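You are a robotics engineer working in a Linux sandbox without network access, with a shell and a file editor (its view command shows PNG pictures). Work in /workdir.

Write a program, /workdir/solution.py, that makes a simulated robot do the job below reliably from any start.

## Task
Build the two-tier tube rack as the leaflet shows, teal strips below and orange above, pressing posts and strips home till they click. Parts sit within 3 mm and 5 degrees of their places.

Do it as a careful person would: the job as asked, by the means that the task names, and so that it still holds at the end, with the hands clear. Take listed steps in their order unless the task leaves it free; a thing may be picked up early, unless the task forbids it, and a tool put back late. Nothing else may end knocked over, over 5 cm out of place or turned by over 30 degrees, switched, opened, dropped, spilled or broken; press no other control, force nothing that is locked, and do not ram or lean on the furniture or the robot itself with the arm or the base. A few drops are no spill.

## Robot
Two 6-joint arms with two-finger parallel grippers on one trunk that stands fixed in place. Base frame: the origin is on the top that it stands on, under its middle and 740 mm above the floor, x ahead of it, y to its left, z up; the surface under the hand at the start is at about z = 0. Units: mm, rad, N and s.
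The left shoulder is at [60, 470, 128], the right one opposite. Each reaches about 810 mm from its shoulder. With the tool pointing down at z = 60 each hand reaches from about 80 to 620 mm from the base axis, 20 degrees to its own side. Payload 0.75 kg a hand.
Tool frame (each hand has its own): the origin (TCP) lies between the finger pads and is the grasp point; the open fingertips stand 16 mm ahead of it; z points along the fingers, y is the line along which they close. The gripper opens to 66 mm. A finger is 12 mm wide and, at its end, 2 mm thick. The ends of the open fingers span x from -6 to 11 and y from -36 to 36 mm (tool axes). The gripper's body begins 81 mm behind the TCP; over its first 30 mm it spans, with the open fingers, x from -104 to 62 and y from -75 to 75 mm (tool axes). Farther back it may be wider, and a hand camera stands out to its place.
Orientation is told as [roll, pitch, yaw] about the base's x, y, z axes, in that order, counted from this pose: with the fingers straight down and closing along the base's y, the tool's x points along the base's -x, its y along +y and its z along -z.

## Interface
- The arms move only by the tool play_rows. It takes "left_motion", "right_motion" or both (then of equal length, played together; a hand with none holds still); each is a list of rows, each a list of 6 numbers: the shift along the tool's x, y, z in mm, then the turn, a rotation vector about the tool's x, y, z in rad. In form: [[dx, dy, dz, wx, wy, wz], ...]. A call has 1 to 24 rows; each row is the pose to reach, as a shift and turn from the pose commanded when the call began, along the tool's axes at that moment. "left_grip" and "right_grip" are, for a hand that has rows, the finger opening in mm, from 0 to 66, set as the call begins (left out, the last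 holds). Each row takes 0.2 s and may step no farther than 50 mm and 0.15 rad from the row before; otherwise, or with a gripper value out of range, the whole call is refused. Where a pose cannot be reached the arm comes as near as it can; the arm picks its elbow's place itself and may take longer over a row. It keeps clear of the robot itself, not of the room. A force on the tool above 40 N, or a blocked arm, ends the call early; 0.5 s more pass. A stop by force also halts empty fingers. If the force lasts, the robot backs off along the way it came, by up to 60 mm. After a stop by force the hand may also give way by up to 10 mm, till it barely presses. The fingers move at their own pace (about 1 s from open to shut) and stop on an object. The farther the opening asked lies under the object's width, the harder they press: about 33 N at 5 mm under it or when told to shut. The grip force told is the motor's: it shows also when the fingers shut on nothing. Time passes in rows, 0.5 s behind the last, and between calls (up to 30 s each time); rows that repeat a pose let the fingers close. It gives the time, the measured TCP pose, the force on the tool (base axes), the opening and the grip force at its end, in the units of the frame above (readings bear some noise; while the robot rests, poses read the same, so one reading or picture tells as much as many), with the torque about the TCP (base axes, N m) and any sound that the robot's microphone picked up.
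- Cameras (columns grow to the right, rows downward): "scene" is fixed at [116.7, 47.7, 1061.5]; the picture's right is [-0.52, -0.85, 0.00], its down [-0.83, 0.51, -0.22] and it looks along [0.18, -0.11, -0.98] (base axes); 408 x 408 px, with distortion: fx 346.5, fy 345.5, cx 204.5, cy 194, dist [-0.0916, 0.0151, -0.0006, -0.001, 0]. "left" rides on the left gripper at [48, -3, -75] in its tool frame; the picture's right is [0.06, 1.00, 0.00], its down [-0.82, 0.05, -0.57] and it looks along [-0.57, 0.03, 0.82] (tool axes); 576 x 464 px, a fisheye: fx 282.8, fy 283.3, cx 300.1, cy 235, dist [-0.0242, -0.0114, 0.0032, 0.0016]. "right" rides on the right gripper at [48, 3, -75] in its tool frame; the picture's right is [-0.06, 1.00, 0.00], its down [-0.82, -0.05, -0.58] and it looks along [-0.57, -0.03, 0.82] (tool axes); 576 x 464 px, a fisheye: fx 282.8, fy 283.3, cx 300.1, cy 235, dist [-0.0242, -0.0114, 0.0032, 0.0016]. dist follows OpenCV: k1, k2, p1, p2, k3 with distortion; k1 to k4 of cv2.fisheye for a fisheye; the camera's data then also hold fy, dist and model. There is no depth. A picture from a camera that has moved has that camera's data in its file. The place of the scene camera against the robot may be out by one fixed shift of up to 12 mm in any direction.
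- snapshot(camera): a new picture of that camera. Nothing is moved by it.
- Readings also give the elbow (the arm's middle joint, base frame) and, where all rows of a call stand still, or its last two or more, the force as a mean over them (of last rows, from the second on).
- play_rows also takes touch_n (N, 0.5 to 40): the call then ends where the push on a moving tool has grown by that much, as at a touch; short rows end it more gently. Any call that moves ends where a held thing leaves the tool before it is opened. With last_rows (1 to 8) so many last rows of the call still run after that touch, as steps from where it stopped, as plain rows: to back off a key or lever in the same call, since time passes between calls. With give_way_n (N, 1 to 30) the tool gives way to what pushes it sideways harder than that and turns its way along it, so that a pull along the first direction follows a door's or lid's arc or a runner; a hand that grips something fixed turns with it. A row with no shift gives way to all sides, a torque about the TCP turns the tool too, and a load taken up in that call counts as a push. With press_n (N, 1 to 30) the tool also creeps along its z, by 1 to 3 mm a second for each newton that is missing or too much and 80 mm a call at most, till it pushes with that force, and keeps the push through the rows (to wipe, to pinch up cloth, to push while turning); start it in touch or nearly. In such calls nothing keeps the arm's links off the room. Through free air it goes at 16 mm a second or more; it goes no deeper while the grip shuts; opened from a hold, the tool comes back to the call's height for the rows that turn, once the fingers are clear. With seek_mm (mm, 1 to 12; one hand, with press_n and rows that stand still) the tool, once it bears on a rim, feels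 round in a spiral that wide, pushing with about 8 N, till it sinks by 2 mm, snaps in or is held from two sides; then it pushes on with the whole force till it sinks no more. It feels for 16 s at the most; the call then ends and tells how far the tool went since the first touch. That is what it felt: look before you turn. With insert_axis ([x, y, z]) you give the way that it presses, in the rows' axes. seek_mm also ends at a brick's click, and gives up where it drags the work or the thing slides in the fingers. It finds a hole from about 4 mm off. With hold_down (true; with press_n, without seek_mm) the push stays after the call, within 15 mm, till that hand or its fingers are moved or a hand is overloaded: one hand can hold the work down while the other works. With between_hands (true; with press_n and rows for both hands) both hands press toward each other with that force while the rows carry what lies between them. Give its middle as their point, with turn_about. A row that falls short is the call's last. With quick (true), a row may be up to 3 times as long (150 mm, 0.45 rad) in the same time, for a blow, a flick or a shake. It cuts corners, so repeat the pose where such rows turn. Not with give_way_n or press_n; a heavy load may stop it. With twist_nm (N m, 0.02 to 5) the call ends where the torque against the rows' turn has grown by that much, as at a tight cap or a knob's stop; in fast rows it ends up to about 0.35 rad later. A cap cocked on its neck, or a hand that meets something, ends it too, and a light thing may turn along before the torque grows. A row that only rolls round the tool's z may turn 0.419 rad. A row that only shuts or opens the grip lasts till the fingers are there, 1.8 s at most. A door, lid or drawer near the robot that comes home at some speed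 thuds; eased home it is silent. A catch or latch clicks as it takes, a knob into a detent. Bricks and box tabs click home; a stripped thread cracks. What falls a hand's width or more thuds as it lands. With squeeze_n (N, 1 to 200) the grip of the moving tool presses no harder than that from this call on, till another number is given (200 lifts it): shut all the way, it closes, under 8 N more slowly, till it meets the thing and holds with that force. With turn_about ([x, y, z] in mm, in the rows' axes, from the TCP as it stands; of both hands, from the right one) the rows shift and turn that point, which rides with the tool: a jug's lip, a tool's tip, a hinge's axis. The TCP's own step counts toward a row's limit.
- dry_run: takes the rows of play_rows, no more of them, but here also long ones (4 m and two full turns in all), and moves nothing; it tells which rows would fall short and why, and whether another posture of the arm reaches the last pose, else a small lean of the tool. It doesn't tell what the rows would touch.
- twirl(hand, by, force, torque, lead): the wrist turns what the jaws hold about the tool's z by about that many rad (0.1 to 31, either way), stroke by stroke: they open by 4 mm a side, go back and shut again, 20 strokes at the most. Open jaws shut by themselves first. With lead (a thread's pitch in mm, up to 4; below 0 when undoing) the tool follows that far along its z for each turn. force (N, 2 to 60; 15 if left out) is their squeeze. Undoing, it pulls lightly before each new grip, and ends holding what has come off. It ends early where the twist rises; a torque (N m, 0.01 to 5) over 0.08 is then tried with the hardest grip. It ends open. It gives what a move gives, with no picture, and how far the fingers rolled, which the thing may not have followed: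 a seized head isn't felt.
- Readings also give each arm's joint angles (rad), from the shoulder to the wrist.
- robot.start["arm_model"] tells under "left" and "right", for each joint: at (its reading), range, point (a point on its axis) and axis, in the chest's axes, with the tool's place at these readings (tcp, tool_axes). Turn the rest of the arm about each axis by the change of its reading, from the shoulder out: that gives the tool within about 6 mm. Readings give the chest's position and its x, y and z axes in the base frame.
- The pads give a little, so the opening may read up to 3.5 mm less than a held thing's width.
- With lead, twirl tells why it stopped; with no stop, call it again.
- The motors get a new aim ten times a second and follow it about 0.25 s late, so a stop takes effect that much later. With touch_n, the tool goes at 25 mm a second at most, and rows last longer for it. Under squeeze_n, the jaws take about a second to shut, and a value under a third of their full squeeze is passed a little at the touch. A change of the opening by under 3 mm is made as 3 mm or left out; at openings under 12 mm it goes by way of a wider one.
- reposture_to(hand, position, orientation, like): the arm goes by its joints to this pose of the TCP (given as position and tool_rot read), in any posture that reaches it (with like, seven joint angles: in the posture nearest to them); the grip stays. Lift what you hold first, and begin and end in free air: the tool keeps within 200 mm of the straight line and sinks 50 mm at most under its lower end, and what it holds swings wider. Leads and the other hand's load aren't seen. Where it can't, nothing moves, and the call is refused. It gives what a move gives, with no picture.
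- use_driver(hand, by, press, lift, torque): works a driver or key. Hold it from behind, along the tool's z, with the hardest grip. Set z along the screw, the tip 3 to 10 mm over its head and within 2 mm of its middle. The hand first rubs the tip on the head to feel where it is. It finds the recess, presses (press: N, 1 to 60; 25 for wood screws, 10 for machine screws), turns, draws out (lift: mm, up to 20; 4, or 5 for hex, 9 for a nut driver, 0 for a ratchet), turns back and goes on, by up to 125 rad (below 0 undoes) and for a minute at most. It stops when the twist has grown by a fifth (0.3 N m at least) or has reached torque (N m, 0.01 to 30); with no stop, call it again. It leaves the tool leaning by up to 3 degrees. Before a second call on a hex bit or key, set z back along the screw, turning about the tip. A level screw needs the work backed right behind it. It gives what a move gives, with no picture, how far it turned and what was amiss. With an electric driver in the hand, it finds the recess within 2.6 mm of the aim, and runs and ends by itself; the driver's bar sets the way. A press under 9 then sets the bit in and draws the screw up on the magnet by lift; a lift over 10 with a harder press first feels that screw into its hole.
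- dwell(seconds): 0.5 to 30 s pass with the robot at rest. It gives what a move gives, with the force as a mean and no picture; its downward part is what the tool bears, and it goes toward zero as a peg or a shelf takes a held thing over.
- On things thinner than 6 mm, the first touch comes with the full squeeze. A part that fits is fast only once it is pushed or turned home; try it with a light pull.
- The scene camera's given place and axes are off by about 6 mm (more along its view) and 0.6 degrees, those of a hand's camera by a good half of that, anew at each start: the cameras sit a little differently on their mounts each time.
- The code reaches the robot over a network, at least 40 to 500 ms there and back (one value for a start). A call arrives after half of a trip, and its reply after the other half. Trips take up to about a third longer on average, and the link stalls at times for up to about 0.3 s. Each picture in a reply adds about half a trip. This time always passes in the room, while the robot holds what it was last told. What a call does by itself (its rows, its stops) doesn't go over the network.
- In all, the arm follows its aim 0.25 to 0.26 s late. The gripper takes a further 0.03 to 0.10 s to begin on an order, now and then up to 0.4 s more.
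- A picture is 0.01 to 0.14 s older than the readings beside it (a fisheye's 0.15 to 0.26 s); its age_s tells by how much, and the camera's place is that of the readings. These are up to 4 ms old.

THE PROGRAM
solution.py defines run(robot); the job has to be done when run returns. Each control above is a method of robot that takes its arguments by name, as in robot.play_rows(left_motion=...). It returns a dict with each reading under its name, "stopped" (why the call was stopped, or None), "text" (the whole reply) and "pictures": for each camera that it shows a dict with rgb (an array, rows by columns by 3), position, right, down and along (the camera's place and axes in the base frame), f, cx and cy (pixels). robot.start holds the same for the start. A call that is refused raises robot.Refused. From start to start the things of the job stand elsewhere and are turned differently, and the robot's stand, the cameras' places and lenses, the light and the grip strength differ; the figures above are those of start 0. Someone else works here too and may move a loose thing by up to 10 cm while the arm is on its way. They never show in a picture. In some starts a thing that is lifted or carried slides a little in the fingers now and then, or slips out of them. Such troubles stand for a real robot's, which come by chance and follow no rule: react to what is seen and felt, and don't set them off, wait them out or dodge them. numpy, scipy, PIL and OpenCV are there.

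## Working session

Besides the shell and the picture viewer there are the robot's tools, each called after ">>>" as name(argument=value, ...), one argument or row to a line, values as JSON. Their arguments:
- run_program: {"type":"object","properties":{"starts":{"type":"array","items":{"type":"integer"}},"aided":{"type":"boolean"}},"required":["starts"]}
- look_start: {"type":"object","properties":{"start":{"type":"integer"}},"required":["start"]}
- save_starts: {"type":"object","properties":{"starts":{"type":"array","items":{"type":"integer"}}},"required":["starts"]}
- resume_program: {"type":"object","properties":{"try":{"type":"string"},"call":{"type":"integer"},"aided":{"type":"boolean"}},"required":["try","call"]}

Start 0 reads:
clock: 0.0
left_position: [286.7, 19.5, 211.3]
left_tool_rot: [0.021, 0.011, -0.009]
left_ft_force: [-0.2, 0.2, -0.6]
left_torque: [0.0, 0.0, 0.0]
left_grip_width: 66.0
left_grip_force: 0.1
left_joint angles: [1.105, 0.59, 0.0, 0.757, 0.0, 1.819, 1.096]
left_elbow: [157.1, 277.1, 343.9]
right_position: [325.8, -262.5, 286.3]
right_tool_rot: [-0.012, 0.015, 0.002]
right_ft_force: [-0.1, -0.2, -0.9]
right_torque: [-0.01, -0.02, -0.02]
right_grip_width: 66.0
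right_grip_force: 0.1
right_joint angles: [0.661, -0.044, 0.0, 1.428, 0.0, 1.777, 0.66]
right_elbow: [97.1, -441.1, 430.0]
chest position: [0.2, -0.1, 127.9]
chest axes: [[1.0, 0.0, 0.0], [0.0, 1.0, 0.0], [0.0, 0.0, 1.0]]
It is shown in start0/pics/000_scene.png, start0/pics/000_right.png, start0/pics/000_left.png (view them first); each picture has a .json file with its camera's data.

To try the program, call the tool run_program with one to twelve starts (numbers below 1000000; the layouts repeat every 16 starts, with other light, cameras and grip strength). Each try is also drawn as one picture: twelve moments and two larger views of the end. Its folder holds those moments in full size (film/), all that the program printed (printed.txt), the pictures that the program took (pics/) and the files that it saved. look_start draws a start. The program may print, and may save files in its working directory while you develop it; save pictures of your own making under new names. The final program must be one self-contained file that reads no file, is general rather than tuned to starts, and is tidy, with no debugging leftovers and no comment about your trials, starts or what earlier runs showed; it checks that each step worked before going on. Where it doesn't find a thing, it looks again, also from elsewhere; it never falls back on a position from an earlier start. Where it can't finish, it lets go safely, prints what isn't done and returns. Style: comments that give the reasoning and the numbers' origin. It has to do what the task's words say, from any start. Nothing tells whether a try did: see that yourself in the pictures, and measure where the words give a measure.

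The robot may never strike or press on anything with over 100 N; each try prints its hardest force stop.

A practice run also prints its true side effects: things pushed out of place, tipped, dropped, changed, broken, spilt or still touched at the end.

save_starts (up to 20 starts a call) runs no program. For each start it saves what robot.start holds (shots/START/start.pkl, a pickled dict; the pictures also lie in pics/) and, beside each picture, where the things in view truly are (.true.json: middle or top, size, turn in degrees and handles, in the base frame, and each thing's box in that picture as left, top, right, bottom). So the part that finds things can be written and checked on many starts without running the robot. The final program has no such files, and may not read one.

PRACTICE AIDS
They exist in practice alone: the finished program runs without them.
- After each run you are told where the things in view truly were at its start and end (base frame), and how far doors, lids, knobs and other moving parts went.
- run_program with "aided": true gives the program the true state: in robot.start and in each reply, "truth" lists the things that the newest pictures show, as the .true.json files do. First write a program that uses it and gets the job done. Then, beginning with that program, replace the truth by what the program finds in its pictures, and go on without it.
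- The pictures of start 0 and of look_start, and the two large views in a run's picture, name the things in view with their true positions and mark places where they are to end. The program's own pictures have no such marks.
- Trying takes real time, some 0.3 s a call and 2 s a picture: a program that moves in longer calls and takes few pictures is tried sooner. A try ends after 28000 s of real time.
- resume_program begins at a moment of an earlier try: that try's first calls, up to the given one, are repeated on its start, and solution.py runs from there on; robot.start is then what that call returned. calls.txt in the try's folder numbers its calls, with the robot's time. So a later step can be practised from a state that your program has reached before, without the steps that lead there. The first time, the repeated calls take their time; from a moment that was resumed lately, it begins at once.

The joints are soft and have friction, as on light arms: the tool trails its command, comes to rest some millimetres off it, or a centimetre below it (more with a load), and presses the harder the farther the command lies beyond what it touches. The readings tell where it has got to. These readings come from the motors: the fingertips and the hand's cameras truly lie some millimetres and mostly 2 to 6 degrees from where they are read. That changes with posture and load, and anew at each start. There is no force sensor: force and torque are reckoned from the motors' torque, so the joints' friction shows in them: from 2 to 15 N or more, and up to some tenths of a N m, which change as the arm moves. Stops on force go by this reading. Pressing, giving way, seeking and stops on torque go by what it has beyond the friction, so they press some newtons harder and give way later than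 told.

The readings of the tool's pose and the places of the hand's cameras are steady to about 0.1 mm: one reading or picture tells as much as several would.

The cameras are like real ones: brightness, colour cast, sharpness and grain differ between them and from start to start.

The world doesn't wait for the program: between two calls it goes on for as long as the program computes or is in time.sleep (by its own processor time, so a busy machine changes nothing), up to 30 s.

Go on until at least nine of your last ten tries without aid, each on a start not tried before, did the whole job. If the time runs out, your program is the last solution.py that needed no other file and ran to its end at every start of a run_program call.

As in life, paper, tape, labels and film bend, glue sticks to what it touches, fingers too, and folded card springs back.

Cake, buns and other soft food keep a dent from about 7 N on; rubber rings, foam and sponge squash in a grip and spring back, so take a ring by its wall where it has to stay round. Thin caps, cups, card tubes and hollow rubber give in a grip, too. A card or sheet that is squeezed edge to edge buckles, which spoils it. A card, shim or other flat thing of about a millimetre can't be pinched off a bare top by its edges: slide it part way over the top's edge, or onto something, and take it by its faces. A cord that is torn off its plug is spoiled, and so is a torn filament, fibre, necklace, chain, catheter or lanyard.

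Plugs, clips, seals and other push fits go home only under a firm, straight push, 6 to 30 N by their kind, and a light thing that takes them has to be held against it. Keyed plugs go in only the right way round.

```bash
cd /workdir; ls -laR . | head -50; cat start0/pics/*.json; nproc; free -g; python3 -c "import cv2, numpy, scipy; print(cv2.__version__, numpy.__version__, scipy.__version__)"
```

```text
.:
total 16
drwxr-xr-x  4 agent agent 4096 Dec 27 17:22 .
drwxr-xr-x 22 root  root  4096 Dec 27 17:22 ..
drwxr-xr-x  2 agent agent 4096 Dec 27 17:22 pics
drwxr-xr-x  3 agent agent 4096 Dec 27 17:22 start0

./pics:
total 8
drwxr-xr-x 2 agent agent 4096 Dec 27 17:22 .
drwxr-xr-x 4 agent agent 4096 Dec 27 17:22 ..

./start0:
total 12
drwxr-xr-x 3 agent agent 4096 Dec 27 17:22 .
drwxr-xr-x 4 agent agent 4096 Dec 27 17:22 ..
drwxr-xr-x 2 agent agent 4096 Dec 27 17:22 pics

./start0/pics:
total 960
drwxr-xr-x 2 agent agent   4096 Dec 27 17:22 .
drwxr-xr-x 3 agent agent   4096 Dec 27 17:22 ..
-rw-r--r-- 1 agent agent    269 Jan  1  1970 000_left.json
-rw-r--r-- 1 agent agent 347493 Jan  1  1970 000_left.png
-rw-r--r-- 1 agent agent    275 Jan  1  1970 000_right.json
-rw-r--r-- 1 agent agent 329705 Jan  1  1970 000_right.png
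-rw-r--r-- 1 agent agent    275 Jan  1  1970 000_scene.json
-rw-r--r-- 1 agent agent 279487 Jan  1  1970 000_scene.png
{"position": [240.1, 16.0, 286.1], "right": [-0.0508, 0.9985, 0.0224], "down": [0.8236, 0.0292, 0.5665], "along": [0.565, 0.0472, -0.8237], "f": 282.8, "cx": 300.1, "cy": 235.0, "fy": 283.3, "dist": [-0.0242, -0.0114, 0.0032, 0.0016], "model": "fisheye", "age_s": 0.22}{"position": [279.8, -258.7, 361.4], "right": [0.0579, 0.9983, -0.0112], "down": [0.8259, -0.0415, 0.5624], "along": [0.5609, -0.0419, -0.8268], "f": 282.8, "cx": 300.1, "cy": 235.0, "fy": 283.3, "dist": [-0.0242, -0.0114, 0.0032, 0.0016], "model": "fisheye", "age_s": 0.246}{"position": [116.7, 47.7, 1061.5], "right": [-0.5238, -0.8519, 0.0], "down": [-0.8319, 0.5115, -0.2154], "along": [0.1835, -0.1128, -0.9765], "f": 346.5, "cx": 204.5, "cy": 194.0, "fy": 345.5, "dist": [-0.0916, 0.0151, -0.0006, -0.001, 0], "model": "radial", "age_s": 0.051}2
               total        used        free      shared  buff/cache   available
Mem:               3           0           3           0           0           3
Swap:              0           0           0
4.12.0 2.3.5 1.16.1
```

View /workdir/start0/pics/000_scene.png

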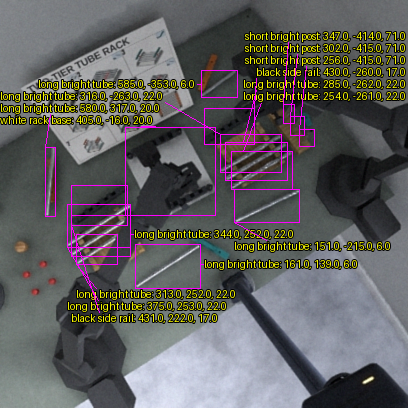

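View /workdir/start0/pics/000_left.png

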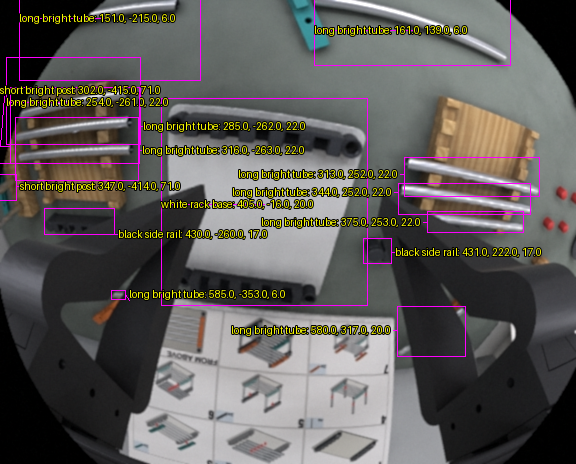

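View /workdir/start0/pics/000_right.png

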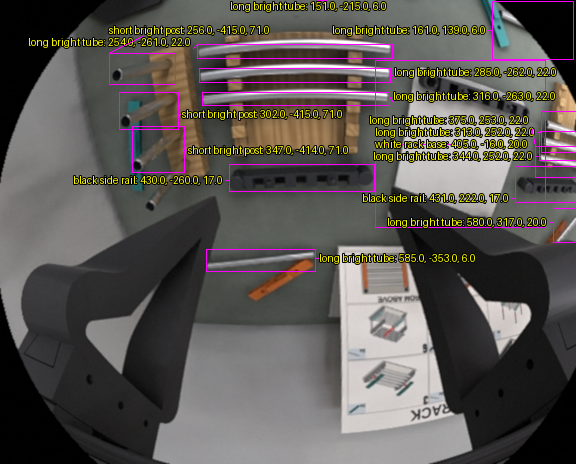

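>>> save_starts(
  starts=[0,1,2,3,4,5,6,7,8,9,10,11,12,13,14,15],
)

```text
shots/0: start.pkl, pics/000_scene.true.json, pics/000_right.true.json, pics/000_left.true.json
shots/1: start.pkl, pics/000_scene.true.json, pics/000_right.true.json, pics/000_left.true.json
shots/2: start.pkl, pics/000_scene.true.json, pics/000_right.true.json, pics/000_left.true.json
shots/3: start.pkl, pics/000_scene.true.json, pics/000_right.true.json, pics/000_left.true.json
shots/4: start.pkl, pics/000_scene.true.json, pics/000_right.true.json, pics/000_left.true.json
shots/5: start.pkl, pics/000_scene.true.json, pics/000_right.true.json, pics/000_left.true.json
shots/6: start.pkl, pics/000_scene.true.json, pics/000_right.true.json, pics/000_left.true.json
shots/7: start.pkl, pics/000_scene.true.json, pics/000_right.true.json, pics/000_left.true.json
shots/8: start.pkl, pics/000_scene.true.json, pics/000_right.true.json, pics/000_left.true.json
shots/9: start.pkl, pics/000_scene.true.json, pics/000_right.true.json, pics/000_left.true.json
shots/10: start.pkl, pics/000_scene.true.json, pics/000_right.true.json, pics/000_left.true.json
shots/11: start.pkl, pics/000_scene.true.json, pics/000_right.true.json, pics/000_left.true.json
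shots/12: start.pkl, pics/000_scene.true.json, pics/000_right.true.json, pics/000_left.true.json
shots/13: start.pkl, pics/000_scene.true.json, pics/000_right.true.json, pics/000_left.true.json
shots/14: start.pkl, pics/000_scene.true.json, pics/000_right.true.json, pics/000_left.true.json
shots/15: start.pkl, pics/000_scene.true.json, pics/000_right.true.json, pics/000_left.true.json
```

```bash
cd /workdir; ls -la shots/0 shots/0/pics; cat shots/0/pics/000_scene.true.json; echo; python3 -c "
import pickle
d=pickle.load(open('shots/0/start.pkl','rb'))
for k,v in d.items():
    if k=='pictures':
        for c,p in v.items():
            print(c,{kk:(vv if kk!='rgb' else vv.shape) for kk,vv in p.items()})
    else: print(k,':',v)
"
```

```text
shots/0:
total 2072
drwxr-xr-x  3 agent agent    4096 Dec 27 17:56 .
drwxr-xr-x 18 agent agent    4096 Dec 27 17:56 ..
drwxr-xr-x  2 agent agent    4096 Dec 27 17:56 pics
-rw-r--r--  1 agent agent 2107907 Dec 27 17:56 start.pkl

shots/0/pics:
total 928
drwxr-xr-x 2 agent agent   4096 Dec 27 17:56 .
drwxr-xr-x 3 agent agent   4096 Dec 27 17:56 ..
-rw-r--r-- 1 agent agent    269 Jan  1  1970 000_left.json
-rw-r--r-- 1 agent agent 329644 Jan  1  1970 000_left.png
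-rw-r--r-- 1 agent agent   2744 Jan  1  1970 000_left.true.json
-rw-r--r-- 1 agent agent    275 Jan  1  1970 000_right.json
-rw-r--r-- 1 agent agent 311585 Jan  1  1970 000_right.png
-rw-r--r-- 1 agent agent   2776 Jan  1  1970 000_right.true.json
-rw-r--r-- 1 agent agent    275 Jan  1  1970 000_scene.json
-rw-r--r-- 1 agent agent 269440 Jan  1  1970 000_scene.png
-rw-r--r-- 1 agent agent   2781 Jan  1  1970 000_scene.true.json
{"time_s": 0.0, "things": [{"name": "white rack base", "centre": [405.0, -16.0, 20.0], "size": [244.0, 208.0, 40.0], "yaw": 175.0, "tilt": 0, "foot_top_z": [0.0, 40.0], "box": [125, 127, 215, 215]}, {"name": "long bright tube", "centre": [161.0, 139.0, 6.0], "size": [220.0, 12.0, 12.0], "yaw": -90.0, "tilt": 0, "foot_top_z": [0.0, 13.0], "box": [135, 244, 200, 288]}, {"name": "long bright tube", "centre": [580.0, 317.0, 20.0], "size": [220.0, 12.0, 12.0], "yaw": 147.0, "tilt": 0, "foot_top_z": [14.0, 26.0], "box": [45, 147, 55, 216]}, {"name": "long bright tube", "centre": [313.0, 252.0, 22.0], "size": [220.0, 12.0, 12.0], "yaw": -89.0, "tilt": 0, "foot_top_z": [16.0, 28.0], "box": [76, 234, 117, 264]}, {"name": "long bright tube", "centre": [344.0, 252.0, 22.0], "size": [220.0, 12.0, 12.0], "yaw": -89.0, "tilt": 0, "foot_top_z": [16.0, 28.0], "box": [71, 215, 130, 256]}, {"name": "long bright tube", "centre": [375.0, 253.0, 22.0], "size": [220.0, 12.0, 12.0], "yaw": -89.0, "tilt": 0, "foot_top_z": [16.0, 28.0], "box": [67, 204, 130, 247]}, {"name": "long bright tube", "centre": [254.0, -261.0, 22.0], "size": [220.0, 12.0, 12.0], "yaw": -92.0, "tilt": 0, "foot_top_z": [16.0, 28.0], "box": [231, 151, 292, 189]}, {"name": "long bright tube", "centre": [285.0, -262.0, 22.0], "size": [220.0, 12.0, 12.0], "yaw": -92.0, "tilt": 0, "foot_top_z": [16.0, 28.0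], "box": [225, 142, 287, 180]}, {"name": "long bright tube", "centre": [316.0, -263.0, 22.0], "size": [220.0, 12.0, 12.0], "yaw": -92.0, "tilt": 0, "foot_top_z": [16.0, 28.0], "box": [220, 134, 281, 172]}, {"name": "long bright tube", "centre": [585.0, -353.0, 6.0], "size": [220.0, 12.0, 12.0], "yaw": -84.0, "tilt": 0, "foot_top_z": [0.0, 13.0], "box": [201, 70, 237, 97]}, {"name": "long bright tube", "centre": [151.0, -215.0, 6.0], "size": [220.0, 12.0, 12.0], "yaw": -97.0, "tilt": 0, "foot_top_z": [0.0, 13.0], "box": [234, 189, 299, 222]}, {"name": "black side rail", "centre": [431.0, 222.0, 17.0], "size": [21.0, 195.0, 34.0], "yaw": 3.0, "tilt": 0, "foot_top_z": [0.0, 34.0], "box": [71, 185, 127, 225]}, {"name": "black side rail", "centre": [430.0, -260.0, 17.0], "size": [21.0, 195.0, 34.0], "yaw": 0.0, "tilt": 0, "foot_top_z": [0.0, 34.0], "box": [204, 108, 254, 144]}, {"name": "short bright post", "centre": [256.0, -415.0, 71.0], "size": [12.0, 12.0, 130.0], "yaw": 91.0, "tilt": 0, "foot_top_z": [6.0, 136.0], "box": [299, 129, 314, 146]}, {"name": "short bright post", "centre": [302.0, -415.0, 71.0], "size": [12.0, 12.0, 130.0], "yaw": 91.0, "tilt": 0, "foot_top_z": [6.0, 136.0], "box": [290, 116, 304, 135]}, {"name": "short bright post", "centre": [347.0, -414.0, 71.0], "size": [12.0, 12.0, 130.0], "yaw": 91.0, "tilt": 0, "foot_top_z": [6.0, 136.0], "box": [283, 104, 294, 123]}]}
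stopped : None
text : clock: 0.0
left_position: [286.7, 19.5, 211.3]
left_tool_rot: [0.021, 0.011, -0.009]
left_ft_force: [-0.2, 0.2, -0.6]
left_torque: [0.0, 0.0, 0.0]
left_grip_width: 66.0
left_grip_force: 0.1
left_joint angles: [1.105, 0.59, 0.0, 0.757, 0.0, 1.819, 1.096]
left_elbow: [157.1, 277.1, 343.9]
right_position: [325.8, -262.5, 286.3]
right_tool_rot: [-0.012, 0.015, 0.002]
right_ft_force: [-0.1, -0.2, -0.9]
right_torque: [-0.01, -0.02, -0.02]
right_grip_width: 66.0
right_grip_force: 0.1
right_joint angles: [0.661, -0.044, 0.0, 1.428, 0.0, 1.777, 0.66]
right_elbow: [97.1, -441.1, 430.0]
chest position: [0.2, -0.1, 127.9]
chest axes: [[1.0, 0.0, 0.0], [0.0, 1.0, 0.0], [0.0, 0.0, 1.0]]
clock : 0.0
left_position : [286.7, 19.5, 211.3]
left_tool_rot : [0.021, 0.011, -0.009]
left_ft_force : [-0.2, 0.2, -0.6]
left_torque : [0.0, 0.0, 0.0]
left_grip_width : 66.0
left_grip_force : 0.1
left_joint angles : [1.105, 0.59, 0.0, 0.757, 0.0, 1.819, 1.096]
left_elbow : [157.1, 277.1, 343.9]
right_position : [325.8, -262.5, 286.3]
right_tool_rot : [-0.012, 0.015, 0.002]
right_ft_force : [-0.1, -0.2, -0.9]
right_torque : [-0.01, -0.02, -0.02]
right_grip_width : 66.0
right_grip_force : 0.1
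right_joint angles : [0.661, -0.044, 0.0, 1.428, 0.0, 1.777, 0.66]
right_elbow : [97.1, -441.1, 430.0]
chest position : [0.2, -0.1, 127.9]
chest axes : [[1.0, 0.0, 0.0], [0.0, 1.0, 0.0], [0.0, 0.0, 1.0]]
scene {'position': array([ 116.7,   47.7, 1061.5]), 'right': array([-0.5238, -0.8519,  0.    ]), 'down': array([-0.8319,  0.5115, -0.2154]), 'along': array([ 0.1835, -0.1128, -0.9765]), 'f': 346.5, 'cx': 204.5, 'cy': 194.0, 'fy': 345.5, 'dist': array([-0.0916,  0.0151, -0.0006, -0.001 ,  0.    ]), 'model': 'radial', 'age_s': 0.051, 'rgb': (408, 408, 3)}
right {'position': array([ 279.8, -258.7,  361.4]), 'right': array([ 0.0579,  0.9983, -0.0112]), 'down': array([ 0.8259, -0.0415,  0.5624]), 'along': array([ 0.5609, -0.0419, -0.8268]), 'f': 282.8, 'cx': 300.1, 'cy': 235.0, 'fy': 283.3, 'dist': array([-0.0242, -0.0114,  0.0032,  0.0016]), 'model': 'fisheye', 'age_s': 0.246, 'rgb': (464, 576, 3)}
left {'position': array([240.1,  16. , 286.1]), 'right': array([-0.0508,  0.9985,  0.0224]), 'down': array([0.8236, 0.0292, 0.5665]), 'along': array([ 0.565 ,  0.0472, -0.8237]), 'f': 282.8, 'cx': 300.1, 'cy': 235.0, 'fy': 283.3, 'dist': array([-0.0242, -0.0114,  0.0032,  0.0016]), 'model': 'fisheye', 'age_s': 0.22, 'rgb': (464, 576, 3)}
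arm_model : {'left': {'at': [1.10444, 0.5894, 0.0, 0.75747, 0.00087, 1.81828, 1.09554], 'range': [[-3.05433, 3.05433], [-1.81514, 1.22173], [0.0, 0.0], [0.03491, 3.10669], [-3.05433, 3.05433], [-1.8326, 2.19911], [-3.05433, 3.05433]], 'point': [[60.0, 470.0, -48.0], [60.0, 470.0, 0.0], [60.0, 470.0, 0.0], [157.2, 276.8, 216.3], [244.9, 102.7, 260.7], [288.8, 15.6, 283.0], [287.6, 17.7, 178.2]], 'axis': [[0.0, 0.0, -1.0], [0.8932, 0.4497, 0.0], [0.0, 0.0, 0.0], [0.8932, 0.4497, 0.0], [-0.4384, 0.8709, -0.2221], [0.8933, 0.4495, -0.0008], [0.0113, -0.0206, 0.9997]], 'slides': [False, False, False, False, False, False, False], 'tcp': [286.6, 19.7, 83.3], 'tool_axes': [[-0.9999, 0.0081, 0.0107], [0.0084, 0.9998, 0.0206], [-0.0105, 0.0206, -0.9997]]}, 'right': {'at': [0.66218, -0.04363, 0.0, 1.42803, 0.0007, 1.77657, 0.65921], 'range': [[-3.05433, 3.05433], [-1.81514, 1.22173], [0.0, 0.0], [0.03491, 3.10669], [-3.05433, 3.05433], [-1.8326, 2.19911], [-3.05433, 3.05433]], 'point': [[60.0, -470.0, -48.0], [60.0, -470.0, 0.0], [60.0, -470.0, 0.0], [96.6, -441.4, 302.3], [251.6, -320.6, 339.4], [329.1, -260.2, 357.9], [327.4, -261.4, 253.2]], 'axis': [[0.0, 0.0, 1.0], [-0.6149, 0.7886, 0.0], [0.0, 0.0, 0.0], [-0.6149, 0.7886, 0.0], [0.775, 0.6043, 0.1852], [-0.615, 0.7885, 0.0007], [-0.0159, -0.0115, -0.9998]], 'slides': [False, False, False, False, False, False, False], 'tcp': [326.0, -262.5, 158.2], 'tool_axes': [[-0.9999, -0.0023, 0.0151], [-0.0025, 0.9999, -0.0114], [-0.0151, -0.0115, -0.9998]]}}
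```

```bash
cd /workdir; python3 -c "
from PIL import Image
for c in ['scene','left','right']:
    im=Image.open(f'shots/0/pics/000_{c}.png'); im.resize((im.width*3,im.height*3),Image.LANCZOS).save(f'pics/s0_{c}.png')
"; cat shots/0/pics/000_left.true.json; echo; cat shots/0/pics/000_right.true.json
```

```text
{"time_s": 0.0, "things": [{"name": "white rack base", "centre": [405.0, -16.0, 20.0], "size": [244.0, 208.0, 40.0], "yaw": 175.0, "tilt": 0, "foot_top_z": [0.0, 40.0], "box": [161, 98, 367, 305]}, {"name": "long bright tube", "centre": [161.0, 139.0, 6.0], "size": [220.0, 12.0, 12.0], "yaw": -90.0, "tilt": 0, "foot_top_z": [0.0, 13.0], "box": [314, -6, 510, 65]}, {"name": "long bright tube", "centre": [580.0, 317.0, 20.0], "size": [220.0, 12.0, 12.0], "yaw": 147.0, "tilt": 0, "foot_top_z": [14.0, 26.0], "box": [397, 306, 465, 356]}, {"name": "long bright tube", "centre": [313.0, 252.0, 22.0], "size": [220.0, 12.0, 12.0], "yaw": -89.0, "tilt": 0, "foot_top_z": [16.0, 28.0], "box": [404, 157, 539, 196]}, {"name": "long bright tube", "centre": [344.0, 252.0, 22.0], "size": [220.0, 12.0, 12.0], "yaw": -89.0, "tilt": 0, "foot_top_z": [16.0, 28.0], "box": [398, 183, 530, 214]}, {"name": "long bright tube", "centre": [375.0, 253.0, 22.0], "size": [220.0, 12.0, 12.0], "yaw": -89.0, "tilt": 0, "foot_top_z": [16.0, 28.0], "box": [427, 211, 523, 232]}, {"name": "long bright tube", "centre": [254.0, -261.0, 22.0], "size": [220.0, 12.0, 12.0], "yaw": -92.0, "tilt": 0, "foot_top_z": [16.0, 28.0], "box": [6, 57, 140, 144]}, {"name": "long bright tube", "centre": [285.0, -262.0, 22.0], "size": [220.0, 12.0, 12.0], "yaw": -92.0, "tilt": 0, "foot_top_z": [16.0, 28.0], "box": [10, 87, 139, 163]}, {"name": "long bright tube", "centre": [316.0, -263.0, 22.0], "size": [220.0, 12.0,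 12.0], "yaw": -92.0, "tilt": 0, "foot_top_z": [16.0, 28.0], "box": [15, 117, 138, 180]}, {"name": "long bright tube", "centre": [585.0, -353.0, 6.0], "size": [220.0, 12.0, 12.0], "yaw": -84.0, "tilt": 0, "foot_top_z": [0.0, 13.0], "box": [111, 290, 125, 299]}, {"name": "long bright tube", "centre": [151.0, -215.0, 6.0], "size": [220.0, 12.0, 12.0], "yaw": -97.0, "tilt": 0, "foot_top_z": [0.0, 13.0], "box": [19, -44, 200, 80]}, {"name": "black side rail", "centre": [431.0, 222.0, 17.0], "size": [21.0, 195.0, 34.0], "yaw": 3.0, "tilt": 0, "foot_top_z": [0.0, 34.0], "box": [363, 238, 391, 263]}, {"name": "black side rail", "centre": [430.0, -260.0, 17.0], "size": [21.0, 195.0, 34.0], "yaw": 0.0, "tilt": 0, "foot_top_z": [0.0, 34.0], "box": [44, 208, 114, 234]}, {"name": "short bright post", "centre": [256.0, -415.0, 71.0], "size": [12.0, 12.0, 130.0], "yaw": 91.0, "tilt": 0, "foot_top_z": [6.0, 136.0]}, {"name": "short bright post", "centre": [302.0, -415.0, 71.0], "size": [12.0, 12.0, 130.0], "yaw": 91.0, "tilt": 0, "foot_top_z": [6.0, 136.0], "box": [-2, 146, 10, 163]}, {"name": "short bright post", "centre": [347.0, -414.0, 71.0], "size": [12.0, 12.0, 130.0], "yaw": 91.0, "tilt": 0, "foot_top_z": [6.0, 136.0], "box": [-7, 174, 16, 200]}]}
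{"time_s": 0.0, "things": [{"name": "white rack base", "centre": [405.0, -16.0, 20.0], "size": [244.0, 208.0, 40.0], "yaw": 175.0, "tilt": 0, "foot_top_z": [0.0, 40.0], "box": [375, 60, 545, 227]}, {"name": "long bright tube", "centre": [161.0, 139.0, 6.0], "size": [220.0, 12.0, 12.0], "yaw": -90.0, "tilt": 0, "foot_top_z": [0.0, 13.0], "box": [492, 1, 573, 59]}, {"name": "long bright tube", "centre": [580.0, 317.0, 20.0], "size": [220.0, 12.0, 12.0], "yaw": 147.0, "tilt": 0, "foot_top_z": [14.0, 26.0], "box": [553, 208, 581, 242]}, {"name": "long bright tube", "centre": [313.0, 252.0, 22.0], "size": [220.0, 12.0, 12.0], "yaw": -89.0, "tilt": 0, "foot_top_z": [16.0, 28.0], "box": [541, 111, 601, 152]}, {"name": "long bright tube", "centre": [344.0, 252.0, 22.0], "size": [220.0, 12.0, 12.0], "yaw": -89.0, "tilt": 0, "foot_top_z": [16.0, 28.0], "box": [539, 131, 587, 160]}, {"name": "long bright tube", "centre": [375.0, 253.0, 22.0], "size": [220.0, 12.0, 12.0], "yaw": -89.0, "tilt": 0, "foot_top_z": [16.0, 28.0], "box": [535, 146, 594, 177]}, {"name": "long bright tube", "centre": [254.0, -261.0, 22.0], "size": [220.0, 12.0, 12.0], "yaw": -92.0, "tilt": 0, "foot_top_z": [16.0, 28.0], "box": [197, 44, 392, 58]}, {"name": "long bright tube", "centre": [285.0, -262.0, 22.0], "size": [220.0, 12.0, 12.0], "yaw": -92.0, "tilt": 0, "foot_top_z": [16.0, 28.0], "box": [199, 68, 390, 82]}, {"name": "long bright tube", "centre": [316.0, -263.0, 22.0], "size": [220.0, 12.0, 12.0], "yaw": -92.0, "tilt": 0, "foot_top_z": [16.0, 28.0], "box": [202, 92, 389, 105]}, {"name": "long bright tube", "centre": [585.0, -353.0, 6.0], "size": [220.0, 12.0, 12.0], "yaw": -84.0, "tilt": 0, "foot_top_z": [0.0, 13.0], "box": [206, 249, 315, 271]}, {"name": "long bright tube", "centre": [151.0, -215.0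, 6.0], "size": [220.0, 12.0, 12.0], "yaw": -97.0, "tilt": 0, "foot_top_z": [0.0, 13.0], "box": [230, -37, 423, -5]}, {"name": "black side rail", "centre": [431.0, 222.0, 17.0], "size": [21.0, 195.0, 34.0], "yaw": 3.0, "tilt": 0, "foot_top_z": [0.0, 34.0], "box": [515, 166, 580, 202]}, {"name": "black side rail", "centre": [430.0, -260.0, 17.0], "size": [21.0, 195.0, 34.0], "yaw": 0.0, "tilt": 0, "foot_top_z": [0.0, 34.0], "box": [229, 164, 374, 191]}, {"name": "short bright post", "centre": [256.0, -415.0, 71.0], "size": [12.0, 12.0, 130.0], "yaw": 91.0, "tilt": 0, "foot_top_z": [6.0, 136.0], "box": [109, 53, 175, 84]}, {"name": "short bright post", "centre": [302.0, -415.0, 71.0], "size": [12.0, 12.0, 130.0], "yaw": 91.0, "tilt": 0, "foot_top_z": [6.0, 136.0], "box": [119, 92, 178, 129]}, {"name": "short bright post", "centre": [347.0, -414.0, 71.0], "size": [12.0, 12.0, 130.0], "yaw": 91.0, "tilt": 0, "foot_top_z": [6.0, 136.0], "box": [132, 126, 184, 172]}]}
```

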